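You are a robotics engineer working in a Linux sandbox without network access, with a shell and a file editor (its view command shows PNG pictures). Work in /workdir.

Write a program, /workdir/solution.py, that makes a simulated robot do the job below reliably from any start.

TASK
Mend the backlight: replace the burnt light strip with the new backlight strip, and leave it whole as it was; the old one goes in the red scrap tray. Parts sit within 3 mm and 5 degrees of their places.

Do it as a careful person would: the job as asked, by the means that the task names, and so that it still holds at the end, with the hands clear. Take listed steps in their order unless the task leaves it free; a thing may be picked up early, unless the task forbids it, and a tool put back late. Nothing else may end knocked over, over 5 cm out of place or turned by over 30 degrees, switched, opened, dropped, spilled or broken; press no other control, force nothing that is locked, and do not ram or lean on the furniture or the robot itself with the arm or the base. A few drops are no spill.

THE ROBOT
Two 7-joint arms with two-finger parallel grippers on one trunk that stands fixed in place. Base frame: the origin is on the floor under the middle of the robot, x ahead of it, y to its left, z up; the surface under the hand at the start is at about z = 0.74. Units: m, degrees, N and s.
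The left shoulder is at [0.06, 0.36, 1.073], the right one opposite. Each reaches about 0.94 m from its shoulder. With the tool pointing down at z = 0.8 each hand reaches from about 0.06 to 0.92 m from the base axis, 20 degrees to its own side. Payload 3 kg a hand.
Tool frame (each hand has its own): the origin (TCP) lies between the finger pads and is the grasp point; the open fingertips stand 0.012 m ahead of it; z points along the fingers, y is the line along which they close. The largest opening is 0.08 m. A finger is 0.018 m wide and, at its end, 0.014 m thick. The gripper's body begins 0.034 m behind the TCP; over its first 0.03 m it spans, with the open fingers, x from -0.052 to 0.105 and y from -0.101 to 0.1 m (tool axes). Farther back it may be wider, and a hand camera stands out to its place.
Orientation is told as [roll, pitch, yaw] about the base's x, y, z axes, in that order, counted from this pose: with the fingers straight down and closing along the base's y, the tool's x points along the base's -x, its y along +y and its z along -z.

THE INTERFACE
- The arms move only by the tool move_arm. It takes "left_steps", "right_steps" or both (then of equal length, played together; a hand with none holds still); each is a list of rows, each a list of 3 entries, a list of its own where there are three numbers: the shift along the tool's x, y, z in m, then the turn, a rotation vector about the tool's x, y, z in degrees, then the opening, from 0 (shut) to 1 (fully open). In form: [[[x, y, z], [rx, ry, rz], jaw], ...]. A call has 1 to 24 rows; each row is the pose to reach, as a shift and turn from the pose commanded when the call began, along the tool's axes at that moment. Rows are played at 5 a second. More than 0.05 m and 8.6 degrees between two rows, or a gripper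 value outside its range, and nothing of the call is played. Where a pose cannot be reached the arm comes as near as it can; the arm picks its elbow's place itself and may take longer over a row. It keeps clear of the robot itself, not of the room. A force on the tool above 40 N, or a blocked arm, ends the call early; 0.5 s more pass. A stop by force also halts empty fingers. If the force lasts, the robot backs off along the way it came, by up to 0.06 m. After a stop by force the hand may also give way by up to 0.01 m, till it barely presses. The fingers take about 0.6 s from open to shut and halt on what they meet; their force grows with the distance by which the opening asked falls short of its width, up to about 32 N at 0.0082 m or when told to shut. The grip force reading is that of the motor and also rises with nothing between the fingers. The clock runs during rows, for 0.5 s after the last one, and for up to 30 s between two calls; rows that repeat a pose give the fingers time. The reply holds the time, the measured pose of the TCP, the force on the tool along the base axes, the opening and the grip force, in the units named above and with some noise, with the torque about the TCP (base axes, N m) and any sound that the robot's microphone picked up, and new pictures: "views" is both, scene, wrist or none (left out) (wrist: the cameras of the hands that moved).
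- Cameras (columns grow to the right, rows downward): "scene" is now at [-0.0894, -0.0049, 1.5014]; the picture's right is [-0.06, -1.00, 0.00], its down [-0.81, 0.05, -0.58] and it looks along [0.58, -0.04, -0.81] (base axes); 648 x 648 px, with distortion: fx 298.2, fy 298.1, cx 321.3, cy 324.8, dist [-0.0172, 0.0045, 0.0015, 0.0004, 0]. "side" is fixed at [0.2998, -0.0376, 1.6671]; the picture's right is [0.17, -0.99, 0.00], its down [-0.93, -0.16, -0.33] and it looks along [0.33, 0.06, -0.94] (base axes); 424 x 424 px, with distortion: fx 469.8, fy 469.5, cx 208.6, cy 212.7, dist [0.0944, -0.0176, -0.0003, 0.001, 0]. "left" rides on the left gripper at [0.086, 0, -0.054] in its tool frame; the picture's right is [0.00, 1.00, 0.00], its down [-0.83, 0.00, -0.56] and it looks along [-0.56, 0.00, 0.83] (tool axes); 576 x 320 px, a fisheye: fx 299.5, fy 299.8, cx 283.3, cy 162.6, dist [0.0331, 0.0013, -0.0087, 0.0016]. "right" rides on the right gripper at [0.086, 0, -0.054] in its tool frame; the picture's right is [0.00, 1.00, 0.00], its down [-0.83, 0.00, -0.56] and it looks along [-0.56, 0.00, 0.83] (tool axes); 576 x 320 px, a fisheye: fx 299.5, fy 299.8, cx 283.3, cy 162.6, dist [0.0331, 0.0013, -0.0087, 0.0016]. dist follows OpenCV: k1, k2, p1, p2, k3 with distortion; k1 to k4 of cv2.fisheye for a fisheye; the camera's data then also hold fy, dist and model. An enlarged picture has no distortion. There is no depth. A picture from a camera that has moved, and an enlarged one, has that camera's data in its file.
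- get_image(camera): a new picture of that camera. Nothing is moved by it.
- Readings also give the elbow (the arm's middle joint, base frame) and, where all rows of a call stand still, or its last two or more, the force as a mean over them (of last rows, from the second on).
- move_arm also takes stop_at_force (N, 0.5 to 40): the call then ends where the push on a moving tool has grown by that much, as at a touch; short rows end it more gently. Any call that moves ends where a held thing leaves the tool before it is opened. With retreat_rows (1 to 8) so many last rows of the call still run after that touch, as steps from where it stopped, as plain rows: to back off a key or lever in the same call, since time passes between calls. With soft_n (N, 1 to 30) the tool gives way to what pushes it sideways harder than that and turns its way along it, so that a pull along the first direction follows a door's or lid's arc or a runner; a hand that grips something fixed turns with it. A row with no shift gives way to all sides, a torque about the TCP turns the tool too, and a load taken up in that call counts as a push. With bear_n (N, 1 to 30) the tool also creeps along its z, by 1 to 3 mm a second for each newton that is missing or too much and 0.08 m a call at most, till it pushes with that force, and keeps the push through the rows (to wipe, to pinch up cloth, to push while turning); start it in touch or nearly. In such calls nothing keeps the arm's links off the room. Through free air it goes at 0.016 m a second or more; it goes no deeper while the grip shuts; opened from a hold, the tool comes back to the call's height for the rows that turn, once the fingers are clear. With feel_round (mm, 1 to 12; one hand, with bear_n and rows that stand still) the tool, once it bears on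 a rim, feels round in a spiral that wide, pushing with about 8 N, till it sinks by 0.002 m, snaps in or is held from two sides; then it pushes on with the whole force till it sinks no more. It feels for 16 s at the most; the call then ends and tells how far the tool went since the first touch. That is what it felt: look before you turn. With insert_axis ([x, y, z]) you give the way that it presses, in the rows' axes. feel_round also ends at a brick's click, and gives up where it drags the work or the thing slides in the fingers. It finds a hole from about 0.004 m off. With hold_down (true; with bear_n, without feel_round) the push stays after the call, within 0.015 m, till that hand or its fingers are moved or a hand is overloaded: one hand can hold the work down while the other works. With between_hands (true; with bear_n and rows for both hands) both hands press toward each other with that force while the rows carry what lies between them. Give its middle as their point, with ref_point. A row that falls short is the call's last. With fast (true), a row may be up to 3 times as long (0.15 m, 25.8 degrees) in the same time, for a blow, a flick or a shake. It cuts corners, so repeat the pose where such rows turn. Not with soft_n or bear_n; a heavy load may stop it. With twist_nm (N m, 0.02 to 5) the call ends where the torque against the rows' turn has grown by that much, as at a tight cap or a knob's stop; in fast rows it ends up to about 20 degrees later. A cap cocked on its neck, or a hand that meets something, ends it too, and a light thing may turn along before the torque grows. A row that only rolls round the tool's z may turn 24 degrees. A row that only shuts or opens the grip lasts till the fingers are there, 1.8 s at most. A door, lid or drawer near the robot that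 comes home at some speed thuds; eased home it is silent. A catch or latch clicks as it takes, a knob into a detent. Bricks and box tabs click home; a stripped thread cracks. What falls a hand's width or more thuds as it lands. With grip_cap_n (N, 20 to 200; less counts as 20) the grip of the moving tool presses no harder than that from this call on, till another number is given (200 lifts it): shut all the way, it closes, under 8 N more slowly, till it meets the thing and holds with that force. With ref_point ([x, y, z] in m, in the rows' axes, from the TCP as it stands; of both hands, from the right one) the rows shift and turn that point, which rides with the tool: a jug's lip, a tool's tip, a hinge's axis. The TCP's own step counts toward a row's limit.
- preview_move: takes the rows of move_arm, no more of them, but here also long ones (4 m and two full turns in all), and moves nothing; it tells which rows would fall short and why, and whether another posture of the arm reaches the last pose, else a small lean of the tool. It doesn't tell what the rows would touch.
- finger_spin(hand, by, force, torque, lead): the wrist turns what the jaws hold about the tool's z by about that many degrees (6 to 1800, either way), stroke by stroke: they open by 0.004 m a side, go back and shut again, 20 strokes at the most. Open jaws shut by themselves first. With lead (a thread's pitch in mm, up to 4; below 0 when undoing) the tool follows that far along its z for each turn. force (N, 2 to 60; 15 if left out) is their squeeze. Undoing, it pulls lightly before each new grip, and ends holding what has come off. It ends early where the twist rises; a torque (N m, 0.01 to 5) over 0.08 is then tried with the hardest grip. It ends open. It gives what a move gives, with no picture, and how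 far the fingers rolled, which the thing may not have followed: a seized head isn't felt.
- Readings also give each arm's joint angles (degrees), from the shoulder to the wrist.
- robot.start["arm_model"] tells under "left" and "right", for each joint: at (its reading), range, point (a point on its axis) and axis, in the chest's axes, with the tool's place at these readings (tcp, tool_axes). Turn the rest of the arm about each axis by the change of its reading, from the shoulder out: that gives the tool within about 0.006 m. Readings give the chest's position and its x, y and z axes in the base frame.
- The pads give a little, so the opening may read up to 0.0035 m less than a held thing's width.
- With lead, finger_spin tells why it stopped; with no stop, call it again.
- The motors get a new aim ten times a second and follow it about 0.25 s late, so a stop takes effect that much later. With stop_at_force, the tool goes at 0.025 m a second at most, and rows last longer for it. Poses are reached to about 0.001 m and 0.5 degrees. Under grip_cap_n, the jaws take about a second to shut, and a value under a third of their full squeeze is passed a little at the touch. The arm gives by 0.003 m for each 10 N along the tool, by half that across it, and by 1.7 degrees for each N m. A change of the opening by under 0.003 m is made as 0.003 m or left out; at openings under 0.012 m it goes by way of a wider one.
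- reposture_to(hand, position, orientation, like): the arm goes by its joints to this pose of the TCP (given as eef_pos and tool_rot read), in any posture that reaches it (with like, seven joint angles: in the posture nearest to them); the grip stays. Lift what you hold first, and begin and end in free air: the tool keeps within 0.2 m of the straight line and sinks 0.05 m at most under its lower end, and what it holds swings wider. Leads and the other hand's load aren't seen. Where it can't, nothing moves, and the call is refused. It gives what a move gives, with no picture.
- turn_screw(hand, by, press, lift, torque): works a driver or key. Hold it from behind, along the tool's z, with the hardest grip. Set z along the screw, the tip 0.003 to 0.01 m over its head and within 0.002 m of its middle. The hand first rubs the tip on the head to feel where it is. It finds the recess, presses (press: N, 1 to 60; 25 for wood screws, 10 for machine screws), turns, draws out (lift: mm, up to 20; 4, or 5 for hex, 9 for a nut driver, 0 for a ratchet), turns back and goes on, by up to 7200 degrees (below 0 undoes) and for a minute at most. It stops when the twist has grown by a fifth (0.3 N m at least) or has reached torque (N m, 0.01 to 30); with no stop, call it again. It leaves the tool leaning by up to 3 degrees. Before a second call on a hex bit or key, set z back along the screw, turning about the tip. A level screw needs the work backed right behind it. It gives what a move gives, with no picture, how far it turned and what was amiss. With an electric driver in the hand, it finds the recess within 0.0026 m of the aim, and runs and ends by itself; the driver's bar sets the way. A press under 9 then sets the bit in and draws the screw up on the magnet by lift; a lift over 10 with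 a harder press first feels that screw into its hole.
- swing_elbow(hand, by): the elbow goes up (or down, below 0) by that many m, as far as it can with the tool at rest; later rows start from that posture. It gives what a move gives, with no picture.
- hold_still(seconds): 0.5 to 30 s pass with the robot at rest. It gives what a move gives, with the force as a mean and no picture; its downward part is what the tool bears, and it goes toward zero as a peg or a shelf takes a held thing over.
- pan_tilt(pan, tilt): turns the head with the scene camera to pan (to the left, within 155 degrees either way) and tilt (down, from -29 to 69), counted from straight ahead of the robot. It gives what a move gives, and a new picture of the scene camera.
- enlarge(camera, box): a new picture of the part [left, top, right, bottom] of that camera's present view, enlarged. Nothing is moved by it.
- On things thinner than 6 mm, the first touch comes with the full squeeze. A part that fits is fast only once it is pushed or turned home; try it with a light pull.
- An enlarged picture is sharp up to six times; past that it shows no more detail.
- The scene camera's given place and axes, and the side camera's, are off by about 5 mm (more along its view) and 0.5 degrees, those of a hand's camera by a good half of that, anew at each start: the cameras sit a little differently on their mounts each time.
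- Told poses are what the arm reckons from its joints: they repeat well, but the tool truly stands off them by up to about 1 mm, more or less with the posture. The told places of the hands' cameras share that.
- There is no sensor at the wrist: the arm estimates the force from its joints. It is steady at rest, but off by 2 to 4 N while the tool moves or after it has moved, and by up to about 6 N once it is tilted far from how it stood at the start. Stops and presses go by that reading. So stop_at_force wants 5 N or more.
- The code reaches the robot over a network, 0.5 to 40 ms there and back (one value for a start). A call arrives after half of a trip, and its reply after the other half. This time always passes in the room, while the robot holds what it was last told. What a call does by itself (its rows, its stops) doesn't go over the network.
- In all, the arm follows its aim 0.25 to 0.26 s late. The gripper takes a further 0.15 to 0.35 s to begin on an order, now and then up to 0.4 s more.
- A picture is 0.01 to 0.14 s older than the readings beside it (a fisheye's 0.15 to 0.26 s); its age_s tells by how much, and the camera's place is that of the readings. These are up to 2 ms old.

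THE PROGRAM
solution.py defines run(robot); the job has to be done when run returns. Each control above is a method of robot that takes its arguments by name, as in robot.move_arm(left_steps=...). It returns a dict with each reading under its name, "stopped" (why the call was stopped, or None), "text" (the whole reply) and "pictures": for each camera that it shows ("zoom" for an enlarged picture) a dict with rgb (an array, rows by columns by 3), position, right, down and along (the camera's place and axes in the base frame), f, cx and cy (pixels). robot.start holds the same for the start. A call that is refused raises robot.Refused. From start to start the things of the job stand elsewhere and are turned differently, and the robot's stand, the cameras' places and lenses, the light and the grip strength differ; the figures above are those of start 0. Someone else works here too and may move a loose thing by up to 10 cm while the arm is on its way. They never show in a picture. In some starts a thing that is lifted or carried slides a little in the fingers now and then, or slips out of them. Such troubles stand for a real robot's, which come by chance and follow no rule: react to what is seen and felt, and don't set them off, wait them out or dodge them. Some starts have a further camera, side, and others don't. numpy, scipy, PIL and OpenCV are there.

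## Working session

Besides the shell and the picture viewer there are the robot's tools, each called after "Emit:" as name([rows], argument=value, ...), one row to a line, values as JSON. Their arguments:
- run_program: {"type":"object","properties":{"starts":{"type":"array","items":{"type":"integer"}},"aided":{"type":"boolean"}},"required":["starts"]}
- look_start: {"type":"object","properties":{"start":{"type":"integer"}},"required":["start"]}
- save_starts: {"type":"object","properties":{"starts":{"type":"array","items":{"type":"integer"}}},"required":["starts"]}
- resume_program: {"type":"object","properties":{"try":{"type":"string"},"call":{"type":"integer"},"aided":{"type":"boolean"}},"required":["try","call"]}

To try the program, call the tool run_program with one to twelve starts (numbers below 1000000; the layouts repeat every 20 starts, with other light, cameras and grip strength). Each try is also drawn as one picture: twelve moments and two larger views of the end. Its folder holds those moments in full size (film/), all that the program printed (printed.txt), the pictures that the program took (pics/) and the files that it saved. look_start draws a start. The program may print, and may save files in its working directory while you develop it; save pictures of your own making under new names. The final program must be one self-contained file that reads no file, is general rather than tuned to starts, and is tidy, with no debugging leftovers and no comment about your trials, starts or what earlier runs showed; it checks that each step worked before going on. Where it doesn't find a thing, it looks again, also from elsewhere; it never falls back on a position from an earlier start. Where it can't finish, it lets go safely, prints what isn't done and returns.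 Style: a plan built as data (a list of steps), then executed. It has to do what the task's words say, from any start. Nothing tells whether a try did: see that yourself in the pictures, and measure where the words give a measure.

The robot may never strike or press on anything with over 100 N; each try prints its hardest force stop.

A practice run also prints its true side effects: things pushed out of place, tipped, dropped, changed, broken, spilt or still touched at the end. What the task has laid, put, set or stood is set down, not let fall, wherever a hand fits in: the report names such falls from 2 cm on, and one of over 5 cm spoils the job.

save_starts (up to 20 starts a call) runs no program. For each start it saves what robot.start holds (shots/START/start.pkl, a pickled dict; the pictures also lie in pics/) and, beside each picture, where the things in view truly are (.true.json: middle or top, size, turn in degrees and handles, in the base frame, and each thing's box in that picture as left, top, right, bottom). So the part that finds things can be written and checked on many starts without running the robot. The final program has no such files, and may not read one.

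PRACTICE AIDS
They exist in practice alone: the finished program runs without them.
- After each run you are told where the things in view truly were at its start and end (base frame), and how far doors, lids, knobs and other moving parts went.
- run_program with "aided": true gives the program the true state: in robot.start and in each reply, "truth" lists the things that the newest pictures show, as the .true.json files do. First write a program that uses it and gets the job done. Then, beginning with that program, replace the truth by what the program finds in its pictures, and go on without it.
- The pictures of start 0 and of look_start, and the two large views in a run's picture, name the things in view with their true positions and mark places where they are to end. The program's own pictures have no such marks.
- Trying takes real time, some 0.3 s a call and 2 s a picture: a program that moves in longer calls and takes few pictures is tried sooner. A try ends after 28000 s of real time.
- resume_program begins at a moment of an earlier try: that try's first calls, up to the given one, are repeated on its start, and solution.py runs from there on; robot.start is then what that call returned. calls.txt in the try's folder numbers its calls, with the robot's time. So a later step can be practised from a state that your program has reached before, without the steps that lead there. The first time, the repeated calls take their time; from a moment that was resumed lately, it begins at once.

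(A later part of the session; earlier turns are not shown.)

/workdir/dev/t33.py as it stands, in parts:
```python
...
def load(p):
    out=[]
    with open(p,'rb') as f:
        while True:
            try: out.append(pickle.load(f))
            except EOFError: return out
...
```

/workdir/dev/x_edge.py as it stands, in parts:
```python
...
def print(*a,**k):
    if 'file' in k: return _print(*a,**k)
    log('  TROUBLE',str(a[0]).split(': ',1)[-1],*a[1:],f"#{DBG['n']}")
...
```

```bash
cd /workdir && grep -n "hold\|PULL\|let go\|==" runs/045_start68/log.txt | tail -12; ls runs/045_start68/pics | grep png | tail -4; python - <<'E'
import cv2,numpy as np,json,glob
fs=sorted(glob.glob('runs/045_start68/pics/*_right.png'))[-2:]
fs=['runs/044_start68/pics/233_right.png',fs[0],'runs/044_start68/pics/237_right.png',fs[1],'runs/044_start68/pics/190_right.png','runs/044_start68/pics/194_right.png']
ims=[]
for f in fs:
    im=cv2.imread(f); im=(255*(im/255)**.6).astype(np.uint8); im=cv2.resize(im[:,200:376],None,fx=2.6,fy=2.6,interpolation=cv2.INTER_CUBIC)[:,110:350]; j=json.load(open(f[:-3]+'json'))
    print(f,j.get('position'),j['along'],j['right'])
    im=im.copy(); cv2.putText(im,f[5:8]+' '+f[-13:-10],(5,20),0,.6,(0,255,255),2); ims.append(im)
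cv2.imwrite('v/a.png',np.hstack(ims))
E
```

```text
31:  hold #131 f58 [0.3 0.0 0.6 | 1.25 0.01 -0.35] T(-0,1,-3 yaw -0 tilt 1) w=11.5 
32:  let go z=1.3
33:== set_aside near rim bar #136 t=247.9
36:  PULL near rim bar max 2 last [(1, 10, 0.0), (2, 10, 0.0)] n 2
37:  hold #163 f61 [-0.2 64.8 -0.2 | -0.25 -0.01 -0.19] T(0,-1,-1 yaw 0 tilt 0) w=11.5 
38:  hold #166 f63 [-0.3 64.8 -0.1 | -0.32 -0.01 -0.16] T(0,-0,-2 yaw 0 tilt 1) w=11.5 
39:  let go z=1.1
40:== set_aside far rim bar #171 t=294.0
43:  PULL far rim bar max 12 last [(12, 11, 0.4), (12, 12, 1.2)] n 6
44:  hold #204 f66 [-0.2 65.0 -0.1 | -0.03 -0.01 -0.22] T(1,-1,-0 yaw 0 tilt 0) w=11.5 
45:  hold #207 f68 [-0.2 64.9 -0.0 | -0.25 -0.01 -0.20] T(0,-0,-1 yaw 0 tilt 0) w=11.5 
46:  let go z=1.1
192_right.png
202_right.png
233_right.png
237_right.png
runs/044_start68/pics/233_right.png [0.6381, -0.2907, 0.8722] [0.0045, 0.5593, -0.829] [-1.0, 0.0037, -0.003]
runs/045_start68/pics/233_right.png [0.638, -0.2897, 0.8743] [0.0013, 0.5579, -0.8299] [-1.0, 0.0009, -0.001]
runs/044_start68/pics/237_right.png [0.3625, -0.3212, 0.8712] [0.0106, 0.5703, -0.8213] [-0.9999, 0.0166, -0.0014]
runs/045_start68/pics/237_right.png [0.3641, -0.32, 0.8741] [-0.0009, 0.5634, -0.8262] [-1.0, 0.0022, 0.0026]
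runs/044_start68/pics/190_right.png [0.4554, -0.29, 0.8739] [0.0038, 0.5633, -0.8262] [-1.0, 0.0032, -0.0024]
runs/044_start68/pics/194_right.png [0.401, -0.431, 0.8721] [0.0042, 0.5722, -0.8202] [-1.0, 0.0017, -0.0039]
```

View /workdir/v/a.png

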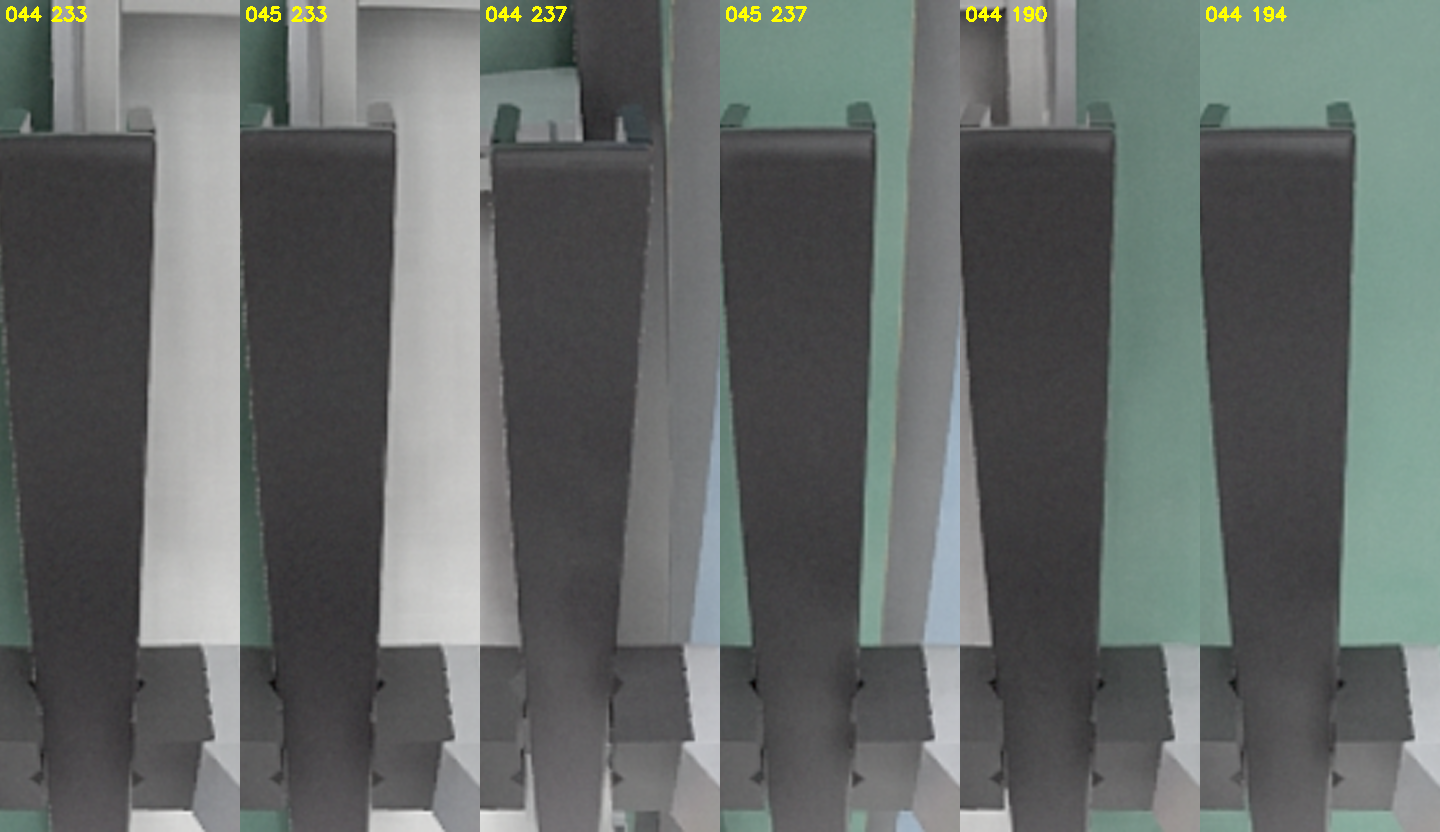

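```bash
cd /workdir && cp solution_v11.py solution.py && md5sum solution.py && cat src/*.py | md5sum && ls
```

```text
adfc7e5aaf860d9ff71082ab62261d3d  solution.py
adfc7e5aaf860d9ff71082ab62261d3d  -
dev
e1.py
e10.py
e11.py
e12.py
e13.py
e14.py
e2.py
e20.py
e3.py
e4.py
e5.py
e6.py
e7.py
e8.py
e9.py
lg.py
lg.sh
lib.py
lst.py
mk.sh
mkd.sh
pics
runs
sheet.py
shots
solution.py
solution_v11.py
src
src_v1
src_v10
src_v11
src_v2
src_v3
src_v4
src_v5
src_v6
src_v7
src_v8
src_v9
start0
tr.py
v
```

```bash
cd /workdir && cat src/g_job.py
```

```text
# ---------------------------------------------------------------- the parts

@dataclass(eq=False)
class Kind:
    """What parts of one kind have in common. Lengths in m."""
    shape: Shape
    widths: tuple           # the least and the most that the jaws read when they hold it
    entry: float            # how high over its seat it stays if it misses
    inside: float           # the height under which it has found its way in
    snap: float             # the hardest push that may be needed to snap it on; 0 if it is only laid in
    viewpoint: np.ndarray   # the tool's pose for a close look, in the axes of its grip
    pecks: list             # shifts along its x and y, in mm, to try when it misses its seat
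    play: np.ndarray = None     # how far it may sit off its usual place in the fingers, if the hand's camera can tell
    leeway: float = 0.045   # how far to either side of its usual grip the fingers can take it
    dig: float = 0.0        # how much deeper than usual the fingers feel for one whose height is unsure
    droop: float = 0.0      # how far it may hang down unseen
    leans: tuple = ()       # for a toppled one: how the hand leans to grip it, and to let it go so that it stands


ACROSS = [(0, 0), (0, 0), (1, 0), (-1, 0)]
AROUND = [(0, 0), (0, 1.2), (0, -1.2), (1.2, 0), (-1.2, 0)]
SHORT_OF = [(-0.4, 0), (-0.4, 0), (0, 1), (0, -1), (-1.2, 0), (0.8, 0)]

LONG = Kind(LONG_BAR, widths=(0.01, 0.014), entry=0.009, inside=0.0065, snap=38, viewpoint=frame(0.08, 0, -0.06),
            pecks=ACROSS, play=spread_of(0.5, 0.1, 0.3, 1.5, 0.5, 0.2))
SHORT = replace(LONG, shape=SHORT_BAR, viewpoint=frame(0.02, 0, -0.05), play=spread_of(0.5, 2, 0.3, 1.5, 0.5, 0.2))
SHEET = Kind(DIFFUSER, widths=(0.002, 0.006), entry=0.014, inside=0.003, snap=0, viewpoint=frame(-0.04, 0, -0.06),
             pecks=SHORT_OF, dig=0.016, droop=0.03)
LIGHT = Kind(STRIP, widths=(0.0145, 0.0185), entry=0.008, inside=0.003, snap=0, viewpoint=frame(0.02, 0, -0.05),
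             pecks=AROUND, play=spread_of(0.8, 1.5, 1.5, 1.5, 0.5, 0.5))
PIN_CAP = Kind(CAP, widths=(0.0105, 0.0145), entry=0.0065, inside=0.0053, snap=16, viewpoint=frame(-0.056, 0, -0.07),
               pecks=AROUND, leeway=0.005, dig=0.006)
TOPPLED = [replace(PIN_CAP, widths=(0.0105, 0.0175), snap=0, leans=leans) for leans in ((42, -22), (-22, 42))]


@dataclass(eq=False)
class Part:
    name: str
    kind: Kind
    arm: Arm                    # the arm that handles it
    grip: np.ndarray            # the tool's pose in the part's axes
    seat: np.ndarray = None     # its pose in the pan's axes
    park: np.ndarray = None     # where it waits, in the axes of the pan as first found
    hold: tuple = None          # where the other hand holds the pan down meanwhile: x, y, z
    offset: float = 0.0         # how far from its grip it is pulled off, to leave room for that hand
    pose: np.ndarray = None     # where it lies; None while it is seated or carried
    in_hand: np.ndarray = None  # its pose in the tool's axes while it is carried
    astray: bool = False        # whether its place, on the board or in the fingers, is unsure
    strayed: bool = False       # whether it has ever been astray, and so may lie on another side
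    trail: list = ()            # the poses that it passed just before it slipped out of the fingers


def grip_for(arm, x, y, z):
    """A grip across a part's x, with the camera on the arm's own side. y counts toward that side."""
    return frame(x, y * arm.out, z, -90 * arm.out) @ DOWN


# ---------------------------------------------------------------- the job

ATTEMPTS = 10               # at each step
BOARD = 0.748               # about how high the board is, till it has been felt
STEP = 0.008                # from the table up to the board
CARRY = 0.049               # a carried part's foot over the board: just clear of the closed pan
CLEAR = 0.085               # an empty hand over the board
OPEN = 0.024                # the fingers on their way to a part
CAP_GRIP = 0, 0, 0.013      # in a support pin's axes
AHEAD = frame(0.6, 0, BOARD)                        # where the first search begins
ON_BOARD = (-0.197, -0.477), (0.135, 0.41)          # from corner to corner, in the axes of the pan as first found
ON_TABLE = (-0.245, -0.477), (0.135, 0.41)          # the same with the strip of table in front of it
HEIGHTS = 0, -STEP, 0.015, 0.03, 0.044              # over the board, near which a dropped part may lie

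# The underside of the open fingers and of the gap between them, in the tool's axes.
SOLES = np.array([(x, y, 12 - (abs(y) > 28) * (16 + (abs(y) - 28) / 0.6))
                  for x in range(-10, 11, 2) for y in range(-46, 47, 2)]) * MM
# The places, and turns of the camera, from which a search goes on round where it began.
LOOKOUTS = [(0, 0, 0), (0, 0, 90), (0, 0.12, 0), (0, -0.12, 0), (0.12, 0, 0), (-0.12, 0, 0), (0, 0.3, 0), (0, -0.3, 0)]
# The shifts, the least first, that are tried to find room for a part.
SHIFTS = sorted(itertools.product(np.arange(-20, 21) * 0.006, np.arange(-25, 26) * 0.012), key=norm)


class Job:
    """What is known of the work, and the steps that do it.

    pan is the pan's latest pose, bench its first one, to which the board and the places for parts are tied."""

    def __init__(self, robot):
        self.link = Link(robot)
        self.left, self.right = left, right = self.link.arms
        self.pan = self.bench = self.tray = self.rests = AHEAD
        self.bars = [
            Part('right rim bar', SHORT, right, grip_for(right, 0, 0, 0.0127), frame(0, -0.15125, 0.0313, -90),
                 frame(-0.105, -0.39), (0, 0.005, 0.0285)),
            Part('left rim bar', SHORT, left, grip_for(left, 0, 0, 0.0127), frame(0, 0.15125, 0.0313, 90),
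                 frame(-0.144, 0.09), (0, -0.005, 0.0285)),
            Part('near rim bar', LONG, right, grip_for(right, 0, 0, 0.0127), frame(-0.09125, 0, 0.0313),
                 frame(-0.144, -0.14), (-0.04, 0.065, 0.0285), 0.065),
            Part('far rim bar', LONG, right, grip_for(right, 0, 0, 0.0127), frame(0.09125, 0, 0.0313),
                 frame(-0.182, -0.03), (0.03, 0.065, 0.0285), 0.065)]
        self.diffuser = Part('diffuser', SHEET, right, grip_for(right, -0.0895, 0, 0.0152), frame(z=0.027),
                             frame(0.04, -0.34))
        self.caps = [Part('left support pin', PIN_CAP, left, grip_for(left, *CAP_GRIP), park=frame(-0.182, 0.16)),
                     Part('right support pin', PIN_CAP, right, grip_for(right, *CAP_GRIP), park=frame(-0.098, -0.23))]
        self.burnt = Part('burnt strip', LIGHT, left, grip_for(left, 0, 0.026, 0.0085))
        self.new = Part('new strip', LIGHT, left, self.burnt.grip)
        self.parts = self.bars + [self.diffuser] + self.caps + [self.burnt, self.new]
        self.row = None

    # ---- what stands where

    @property
    def board(self):
        return self.bench[2, 3]

    def other(self, arm):
        return self.right if arm is self.left else self.left

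    def seated(self, part):
        return part.pose is None and part.in_hand is None and part.seat is not None

    def at_seat(self, part):
        """Whether a part is in its seat or right over it."""
        if part.seat is None:
            return False
        way = gap(self.pan @ part.seat, self.place_of(part))
        return norm(way[:2]) < 0.007 and (part.kind is PIN_CAP or abs(way[5]) < 2 * DEG)

    def place_of(self, part):
        if part.in_hand is not None:
            return part.arm.pose @ part.in_hand
        return self.pan @ part.seat if self.seated(part) else part.pose

    def placed(self, *but):
        """The parts whose place is known, as a list of (shape, pose)."""
        places = [(part, self.place_of(part)) for part in self.parts if part not in but]
        return [(part.kind.shape, pose) for part, pose in places if pose is not None]

    def fittings(self, shape, places):
        """What stays in the other rows of the open pan: a shape at some (y, z) of each, in the pan's axes."""
        rows = [] if self.seated(self.diffuser) else [x for x in ROWS if x != self.row]
        return [(shape, frame(x * MM, y * MM, z * MM)) for x in rows for y, z in places]

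    def surroundings(self, part):
        """All that is known to stand on the table, but for this part."""
        inside = self.fittings(STRIP, [(0, 9)]) + self.fittings(CAP, [(y, 11) for y in PINS])
        return (self.placed(part) + [(shape, self.pan @ pose) for shape, pose in inside]
                + [(WORKTOP, self.bench), (MAT, self.bench), (PAN, self.pan), (TRAY, self.tray), (RESTS, self.rests)])

    def all_lie(self, points, area):
        flat = apply(inv(self.bench), points)[..., :2]
        return np.all((flat > area[0]) & (flat < area[1]))

    def is_free(self, part, points):
        """Whether these points lie over all that surrounds a part."""
        return np.all(relief(points, self.surroundings(part), 0) < points[:, 2] + 0.0015)

    def lowest(self, part, grip):
        """How far over a pose the open fingers stay, round a part, if they are not to land on or grip anything else."""
        points, between = apply(grip, SOLES), np.abs(SOLES[:, 1]) < OPEN / 2
        needs = relief(points, self.surroundings(part), self.board - STEP) - points[:, 2]
        ground, ridge = needs[~between].max(), needs[between].max()
        return ridge + 0.0015 if ridge > ground + 0.001 and part.kind is not LIGHT else ground - 0.001

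    def has_room(self, part, pose):
        """Whether the open fingers can get round a part that lies at this pose."""
        return self.lowest(part, pose @ part.grip) < 0.003

    def best_grip(self, part):
        """The tool's pose that leaves the fingers most room round a loose part, as near to the usual one as may be."""
        ways = []
        for turn, share in itertools.product(range(-90, 90, 15) if part in self.caps else [0], np.linspace(-1, 1, 7)):
            grip = part.pose @ part.grip @ frame(yaw=turn) @ frame(share * part.kind.leeway)
            ways.append((max(self.lowest(part, grip) / MM, 0) + abs(turn) / 90 + abs(share) / 2, grip))
        grip = min(ways, key=lambda way: way[0])[1]
        return part.arm.handy(grip) if part in self.caps else grip

    def room_near(self, part, pose, sliding=False):
        """The nearest place to a pose where a part can lie and be gripped; with sliding, one that it can slide to.

        If there is none, it is that pose."""
        feet, shares = apply(pose, part.kind.shape.feet), np.linspace(1, 0.25, 12 if sliding else 1)
        core = apply(pose, 0.8 * part.kind.shape.feet)
        for x, y in SHIFTS:
            if (self.all_lie(core + (x, y, 0), ON_BOARD) and self.has_room(part, frame(x, y) @ pose)
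                    and all(self.is_free(part, feet + (x * share, y * share, 0)) for share in shares)):
                return frame(x, y) @ pose
        return pose

    def fit_pan(self, arm, view, spread):
        """Measure the pan by its edges, its pins and, from high enough, what closes it; tells whether it showed."""
        parts = [part for part in self.bars + [self.diffuser] if self.seated(part) and view.eye[2] > self.board + 0.15]
        group = [(SEATED_DIFFUSER if part is self.diffuser else part.kind.shape, part.seat) for part in parts]
        group = [(PAN, np.eye(4))] + group + self.fittings(CAP, [(y, 11) for y in PINS])
        pose, support = fit(view, group, self.pan, spread, self.placed(*parts))
        if support > 0.7:
            self.pan = level(pose, arm.board)
        return support > 0.7

    def fit_part(self, part, view, guess, spread):
        return fit(view, [(part.kind.shape, np.eye(4))], guess, spread, self.placed(part) + [(PAN, self.pan)])

    # ---- looking

    def over_pan(self, arm, x, y, z, turn=90):
        """A tool pose in the pan's axes. y counts toward the arm's side; turn brings the camera round to that side."""
        return self.pan @ frame(x, y * arm.out, z, -turn * arm.out) @ DOWN

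    def go_home(self, arm):
        home = self.bench @ frame(-0.02, 0.32 * arm.out, 0.17, -90 * arm.out) @ DOWN
        if norm(gap(arm.aim, home)) > 0.02:
            try:
                arm.travel(home, self.board + CLEAR)
            except Trouble:
                arm.unfold(home[2, 3])
            arm.swing(home)

    def overlook(self, arm, place, turn):
        """A view of a place from high above: by this arm, or by the other one if the place is well on that side.

        With no turn, the picture's width lies along the length of what has that place."""
        if (place[1, 3] - self.bench[1, 3]) * arm.out < -0.15:
            arm = self.other(arm)
        self.go_home(self.other(arm))
        goal = arm.handy(level(place, self.board + 0.28) @ frame(yaw=-turn * arm.out) @ DOWN) @ frame(0.05)
        goal[0, 3] = min(goal[0, 3], self.bench[0, 3] + 0.05)
        reach = goal[:2, 3] - arm.shoulder[:2]
        goal[:2, 3] = arm.shoulder[:2] + reach * np.clip(norm(reach), 0.35, 0.72) / norm(reach)
        arm.travel(goal, self.board + CLEAR)
        return arm.look()

    def locate(self, name, shape, arm, near):
        """Look for a thing from above, first where it should be, then round about. Gives the view and the pose."""
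        for x, y, turn in LOOKOUTS:
            centre = frame(x, y) @ near
            for _ in range(2):
                view = self.overlook(arm, centre, turn)
                pose, score = spot(view, shape, centre, [])
                if score < 0.25 or norm(gap(centre, pose)[:2]) < 0.04:
                    break
                centre = frame(*pose[:3, 3], yaw_of(near))
            if score > 0.45:
                return view, pose
        raise Trouble(f'the {name} is not to be seen')

    def resting(self, part, pose):
        """The poses in which a part may have come to rest at a place: on what is there, in its seat or half in it."""
        things, places, seats = self.surroundings(part), [pose], []
        way = np.full(6, np.inf) if part.seat is None else gap(self.pan @ part.seat, pose)
        if part is self.diffuser:
            things.append((LEDGE, self.pan))
            shifts = [(0, 0.004, -0.004) if abs(shift) < 0.012 else (shift,) for shift in way[:2]]
            places += [self.pan @ frame(x, y) for x, y in itertools.product(*shifts) if abs(way[5]) < 5 * DEG]
        elif norm(way[:2]) < 0.015:
            seats = [self.pan @ part.seat]
        return [settle(part.kind.shape, place, things, self.board - STEP) for place in places] + seats

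    def resting_at(self, part, poses, margin):
        """The ways for a part to rest at these poses that keep their height within a margin."""
        return [rest for pose in poses if self.all_lie(pose[:3, 3], ON_TABLE)
                for rest in self.resting(part, pose) if abs(rest[2, 3] - pose[2, 3]) < margin]

    def candidates(self, part, view, centre):
        """Two lists of where a part that is astray may lie: by its colour, and by where it was lost."""
< truncated lines 265-489 >
...                for slide in (0, 0.005))
            pose, support = slid if slid[1] > held[1] + 0.1 else held
            if support > 0.5:
                part.in_hand = inv(part.arm.pose) @ pose
            else:
                part.astray = True
        return view

    def bring(self, part, pose, speed=0.1):
        part.arm.glide(pose @ inv(part.in_hand), speed)

    def lift(self, part):
        """Lift a carried part just clear of the pan. Gives whether it had to rise."""
        sag = 0.15 * abs(part.in_hand[0, 3]) if part in self.bars else part.kind.droop
        here, height = part.arm.aim @ part.in_hand, self.board + CARRY + sag + 0.025 * part.astray
        low = here[2, 3] < height - 0.002
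        if low:
            self.bring(part, level(here, height), 0.05)
        return low

    def carry(self, part, goal):
        """Bring a carried part over its goal. Gives the view from there."""
        if self.lift(part):
            self.check_hold(part)
            self.lift(part)
        self.bring(part, level(goal, (part.arm.aim @ part.in_hand)[2, 3]))
        return self.check_hold(part)

    def let_go(self, part, pose):
        """Open the fingers from a part, which then lies at this pose or, with none, is seated."""
        part.pose, part.in_hand = pose, None
        part.arm.set_jaws(OPEN)
        part.arm.glide(raised(part.arm.aim, 0.03), 0.08)

    def set_down(self, part, goal):
        """Lower a carried part to a pose under it till it touches, and let it go."""
        arm = part.arm
        self.bring(part, level(goal, self.board + CARRY - 0.005), 0.05)
        if not arm.touch(raised(goal, 0.008) @ inv(part.in_hand), 10, 0.025):
            arm.touch(raised(goal, -0.012) @ inv(part.in_hand))
        part.astray = self.place_of(part)[2, 3] > goal[2, 3] + 0.008
        self.let_go(part, level(self.place_of(part), goal[2, 3]))

    def tip_over(self, cap):
        """Grip a toppled support pin with the hand leaning one way, and let it go with the hand leaning the other."""
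        arm = cap.arm
        for lean, opening in zip(cap.kind.leans, (0, OPEN)):
            goal = cap.pose @ cap.grip @ frame(pitch=lean)
            arm.glide(raised(goal, 0.032))
            arm.glide(raised(goal, 0.01), 0.05)
            arm.touch(raised(goal, -0.002))
            arm.move(raised(arm.aim, 0.001), 0.02, bump=True)
            arm.set_jaws(opening)
            arm.glide(raised(arm.aim, 0.03), 0.05)

    def stand_up(self, cap):
        """Lay a toppled support pin on the parked diffuser, where the hand has room to lean, and right it there."""
        place = level(self.diffuser.pose) @ frame(0, -0.015, 0.002)
        for _ in range(5):
            self.carry(cap, place)
            self.set_down(cap, place)
            cap.astray = True
            self.measure(cap)
            if cap.kind.leans and abs(gap(place, cap.pose)[5]) < 25 * DEG:
                self.tip_over(cap)
            self.pick_up(cap)
            if not cap.kind.leans:
                return
        raise Trouble(f'the {cap.name} does not stay upright')

    def roll_over(self, bar):
        """Lay a bar on the seated diffuser, and roll it on to its next side with the fingertips on its edge."""
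        place = self.pan @ frame(z=0.029, yaw=yaw_of(bar.seat))
        self.carry(bar, place)
        self.set_down(bar, place)
        bar.astray = True
        self.press_on(bar, 0.011)
        bar.arm.move(frame(*place[:3, :3] @ (0.017, 0, -0.008)) @ bar.arm.aim, 0.015, bump=True)

    def push_home(self, part):
        """Press a push fit on till it snaps. A bar that is down but off along its length takes once it is slid."""
        arm, free = part.arm, part.arm.push
        for _ in range(14):
            if self.link.snapped or arm.push - free > part.kind.snap:
                break
            if arm.move(raised(arm.aim, -0.0015), 0.008, rest=1, bump=True)['stopped']:
                break
        down = raised(arm.pose, -0.0005)
        for slide in (0, -2, 2, -4.5, 4.5):
            if part in self.bars and not self.link.snapped:
                arm.move(down @ frame(slide * MM), 0.01, rest=1, bump=True)

    def peck(self, part, goal):
        """Lower a carried part to a pose under it; tells whether it went home there."""
        arm, kind = part.arm, part.kind
        self.bring(part, raised(goal, max(kind.entry + 0.007, self.place_of(part)[2, 3] - goal[2, 3] - 0.02)), 0.05)
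        self.bring(part, raised(goal, kind.entry + 0.002), 0.015)
        width = arm.width
        arm.touch(raised(goal, -0.003) @ inv(part.in_hand), 6, 0.007)
        entered = (self.place_of(part) @ part.grip)[2, 3] - (goal @ part.grip)[2, 3] < kind.inside
        if not kind.snap:
            return entered and arm.width < width + 0.0002       # one caught at its far side pries the jaws apart
        if entered:
            self.push_home(part)
        if not self.link.snapped:                               # it may yet take as the push comes off
            arm.move(raised(arm.pose, 0.004), 0.015, rest=1, bump=True)
        return self.link.snapped

    def seat_part(self, part):
        """Bring a carried part into its seat."""
        arm = part.arm
        aside = frame(0.014 * np.sign(inv(part.seat)[0, 3])) if part in self.bars else np.eye(4)
        for x, y in part.kind.pecks:
            view = self.carry(part, self.pan @ part.seat @ aside)
            if part.astray:
                raise Trouble(f'the {part.name} sits askew in the fingers')
            if part is not self.diffuser and not self.fit_pan(arm, view, spread_of(1, 1, 0.6, 0.03, 0.3)):
                raise Trouble('the pan is not where it was')
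            if self.peck(part, self.pan @ part.seat @ frame(x * MM, y * MM)):
                arm.move(raised(arm.aim, arm.pose[2, 3] - arm.aim[2, 3]), 0.02, bump=True)
                return self.let_go(part, None)
        if part in self.bars and part.strayed:
            self.roll_over(part)
        raise Trouble(f'the {part.name} does not go into its seat')

    def feel_diffuser(self, arm, x, y, turn):
        """Touch the diffuser with shut fingers. Gives how high the board is if the diffuser lies flat in the pan."""
        arm.opening = 0
        arm.travel(self.over_pan(arm, x, y, 0.07, turn), self.board + CLEAR)
        if not arm.touch(raised(arm.aim, -0.06), 6):
            raise Trouble('the diffuser is not to be felt')
        return arm.pose[2, 3] - 0.0408

    # ---- the steps; each one goes on from whatever state an attempt before it has left

    def survey(self):
        """With the arms aside, let the head's camera tell the hands where to search for the pan, tray and new strip."""
        for arm in (self.left, self.right):
            arm.opening = 0
            arm.glide(frame(0.45, 0.45 * arm.out, 1.0) @ DOWN)
        for pan, tilt in ((0, 50), (-25, 45), (25, 45)):
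            view = View(self.link.call('pan_tilt', pan=pan, tilt=tilt)['pictures']['scene'])
            pose, score = spot(view, PAN, AHEAD, [], 0.5)
            if score > 0.6:
                self.pan = self.bench = pose
                break
        self.tray = spot(view, TRAY, self.pan @ frame(yaw=90), [], 0.55)[0]
        self.new.pose = spot(view, STRIP, self.pan @ frame(z=0.01, yaw=90), [(PAN, self.pan)], 0.5)[0]

    def calibrate_camera(self, arm):
        """Feel how high the closed pan is, then learn the camera's true place from three views of it."""
        self.pan = self.locate('pan', PAN, arm, self.pan)[1]
        self.go_home(self.other(arm))
        self.pan = level(self.pan, self.feel_diffuser(arm, -0.02, 0.07, 0))
        arm.fix, views = np.eye(4), []
        for x, y, turn in ((-0.04, 0.05, 0), (0, 0.11, 90), (0.03, 0.07, 175)):
            arm.travel(self.over_pan(arm, x, y, 0.15, turn), self.board + CLEAR)
            views.append(arm.look())
        fix, pose, support = calibrate(views, [(bar.kind.shape, bar.seat) for bar in self.bars], self.pan)
        if support < 0.7:
            raise Trouble('the pan is not where it was')
        arm.fix = fix
        self.pan = self.bench = level(pose)
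        arm.board = self.board
        self.take_turn(arm)

    def find_new_strip(self):
        """Find the new strip on its rests, and which way round it lies."""
        view, pose = self.locate('new strip', STRIP, self.new.arm, level(self.new.pose, self.board + 0.01))
        self.new.pose = self.rests = plug_ahead(view, pose)

    def set_aside(self, part):
        """Lay a part where it is to wait: from its seat, from the fingers or from where it has strayed."""
        if self.seated(part):
            self.take_turn(part.arm)
            self.take_out(part)
        elif part.astray and part.in_hand is None:
            self.pick_up(part)
        if part.in_hand is None:
            return
        if part.kind.leans:
            self.stand_up(part)
        goal = self.room_near(part, self.bench @ part.park)
        self.carry(part, goal)
        self.set_down(part, goal)
        if part in self.caps:
            self.hand_over(part, self.link.arms[self.caps.index(part)])

    def find_burnt_strip(self):
        """The burnt strip is the one that has yellowed."""
        for turn in (90, 0):
            view = self.overlook(self.left, self.pan, turn)
            tints = [yellowness(view, self.pan, [(x, y, 11) for y in (-84, -78, -72, 16, 26, 36)]) for x in ROWS]
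            if max(tints) > np.median(tints) + 0.05:
                break
        else:
            raise Trouble('no strip looks burnt')
        self.row = x = ROWS[np.argmax(tints)]
        self.burnt.seat = self.new.seat = frame(x * MM, 0, 0.009)
        for cap, y, lens in zip(self.caps, PINS, (-52, 104)):
            cap.seat, cap.hold = frame(x * MM, y * MM, 0.011), (x * MM, lens * MM, 0.0155)

    def scrap(self, part):
        """Lay a part in the tray, and make sure that it lies inside."""
        if part.in_hand is not None:
            (self.set_aside if part.astray else self.seat_part)(part)
        self.tray = self.locate('tray', TRAY, part.arm, level(self.tray, self.board))[1]
        goal = raised(self.tray, 0.004)
        part.park = inv(self.bench) @ goal
        if self.seated(part):
            self.take_turn(part.arm)
            self.take_out(part)
        else:
            self.pick_up(part)
        view = self.carry(part, goal)
        if fit(view, [(TRAY, np.eye(4))], self.tray, spread_of(3, 3, 1, 0.1, 1), self.placed())[1] < 0.5:
            raise Trouble('the tray is not where it was')
        self.set_down(part, goal)
        view, self.tray = self.locate('tray', TRAY, part.arm, self.tray)
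        pose, score = spot(view, STRIP, raised(self.tray, 0.004), [(STRIP, self.new.pose)])
        ends = apply(inv(self.tray) @ pose, [(0, -0.132, 0), (0, 0.132, 0)])
        if score < 0.4 or np.any(np.abs(ends[:, :2]) > (0.036, 0.152)):
            part.astray = True
            raise Trouble(f'the {part.name} is not in the tray')

    def put_in(self, part):
        """Seat a part that waits. One that has strayed is laid straight first, to be gripped anew."""
        if part.in_hand is not None or part.astray and part.park is not None:
            self.set_aside(part)
        if not self.seated(part):
            self.take_turn(part.arm)
            self.pick_up(part)
            if part.astray:
                raise Trouble(f'the {part.name} has to be laid straight first')
            self.seat_part(part)
        if part is self.diffuser and self.feel_diffuser(part.arm, 0, 0, 90) > self.board + 0.0035:
            part.pose, part.astray = self.pan @ part.seat, True
            raise Trouble('the diffuser does not lie flat')

    def finish(self):
        """Look the closed pan over, and draw both hands back."""
        self.take_turn(self.right)
        self.go_home(self.right)

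    def plan(self):
        """The steps of the job: what each is for, its action and that action's arguments."""
        return ([('find the things', self.survey)]
                + [(f'calibrate the {arm.side} camera', self.calibrate_camera, arm) for arm in (self.right, self.left)]
                + [('find the new strip', self.find_new_strip)]
                + [(f'take off the {part.name}', self.set_aside, part) for part in self.bars + [self.diffuser]]
                + [('find the burnt strip', self.find_burnt_strip)]
                + [(f'take off the {cap.name}', self.set_aside, cap) for cap in self.caps]
                + [('scrap the burnt strip', self.scrap, self.burnt)]
                + [(f'put in the {part.name}', self.put_in, part)
                   for part in [self.new] + self.caps[::-1] + [self.diffuser] + self.bars[::-1]]
                + [('look the backlight over', self.finish)])

    # ---- when something goes wrong

    def stand_back(self):
        """Note a part that has snapped on or left the fingers, and take the empty hands out of the work."""
        self.link.call('hold_still', seconds=1)
        for part in self.parts:
            if part.in_hand is not None and part.kind.snap and self.link.snapped:
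                part.arm.touch(self.pan @ part.seat @ inv(part.in_hand))
                self.let_go(part, None)
            elif part.in_hand is not None and part.arm.width < part.kind.widths[0]:
                part.trail = [level(pose @ part.in_hand) for pose in part.arm.trail()]
                part.pose, part.in_hand, part.astray = level(self.place_of(part)), None, True
        busy = [part.arm for part in self.parts if part.in_hand is not None]
        idle = [arm for arm in self.link.arms if arm not in busy]
        for arm in idle:
            if arm.width > 0.002:
                arm.set_jaws(OPEN)
            arm.unfold(self.board + CLEAR)
        for arm in idle:
            self.go_home(arm)

    def carry_out(self, name, action, *arguments):
        """Do a step, starting it anew when it goes wrong; tells whether it got done."""
        for attempt in range(ATTEMPTS):
            try:
                if attempt:
                    self.stand_back()
                if attempt % 4 == 3 and all(part.in_hand is None for part in self.parts):
                    self.take_stock()
                action(*arguments)
                return True
            except (Trouble, self.link.robot.Refused) as trouble:
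                print(f'Could not {name}: {trouble}.')
        return False

    def give_up(self):
        """Set down what is held, and draw the hands back."""
        self.stand_back()
        for part in self.parts:
            if part.in_hand is not None:
                self.set_aside(part)
        for arm in (self.left, self.right):
            arm.rise_to(self.board + 2 * CLEAR)


def run(robot):
    job = Job(robot)
    steps = job.plan()
    while steps and job.carry_out(*steps[0]):
        steps.pop(0)
    if steps:
        job.carry_out('let go', job.give_up)
        print('Not done:', '; '.join(name for name, *_ in steps))
```

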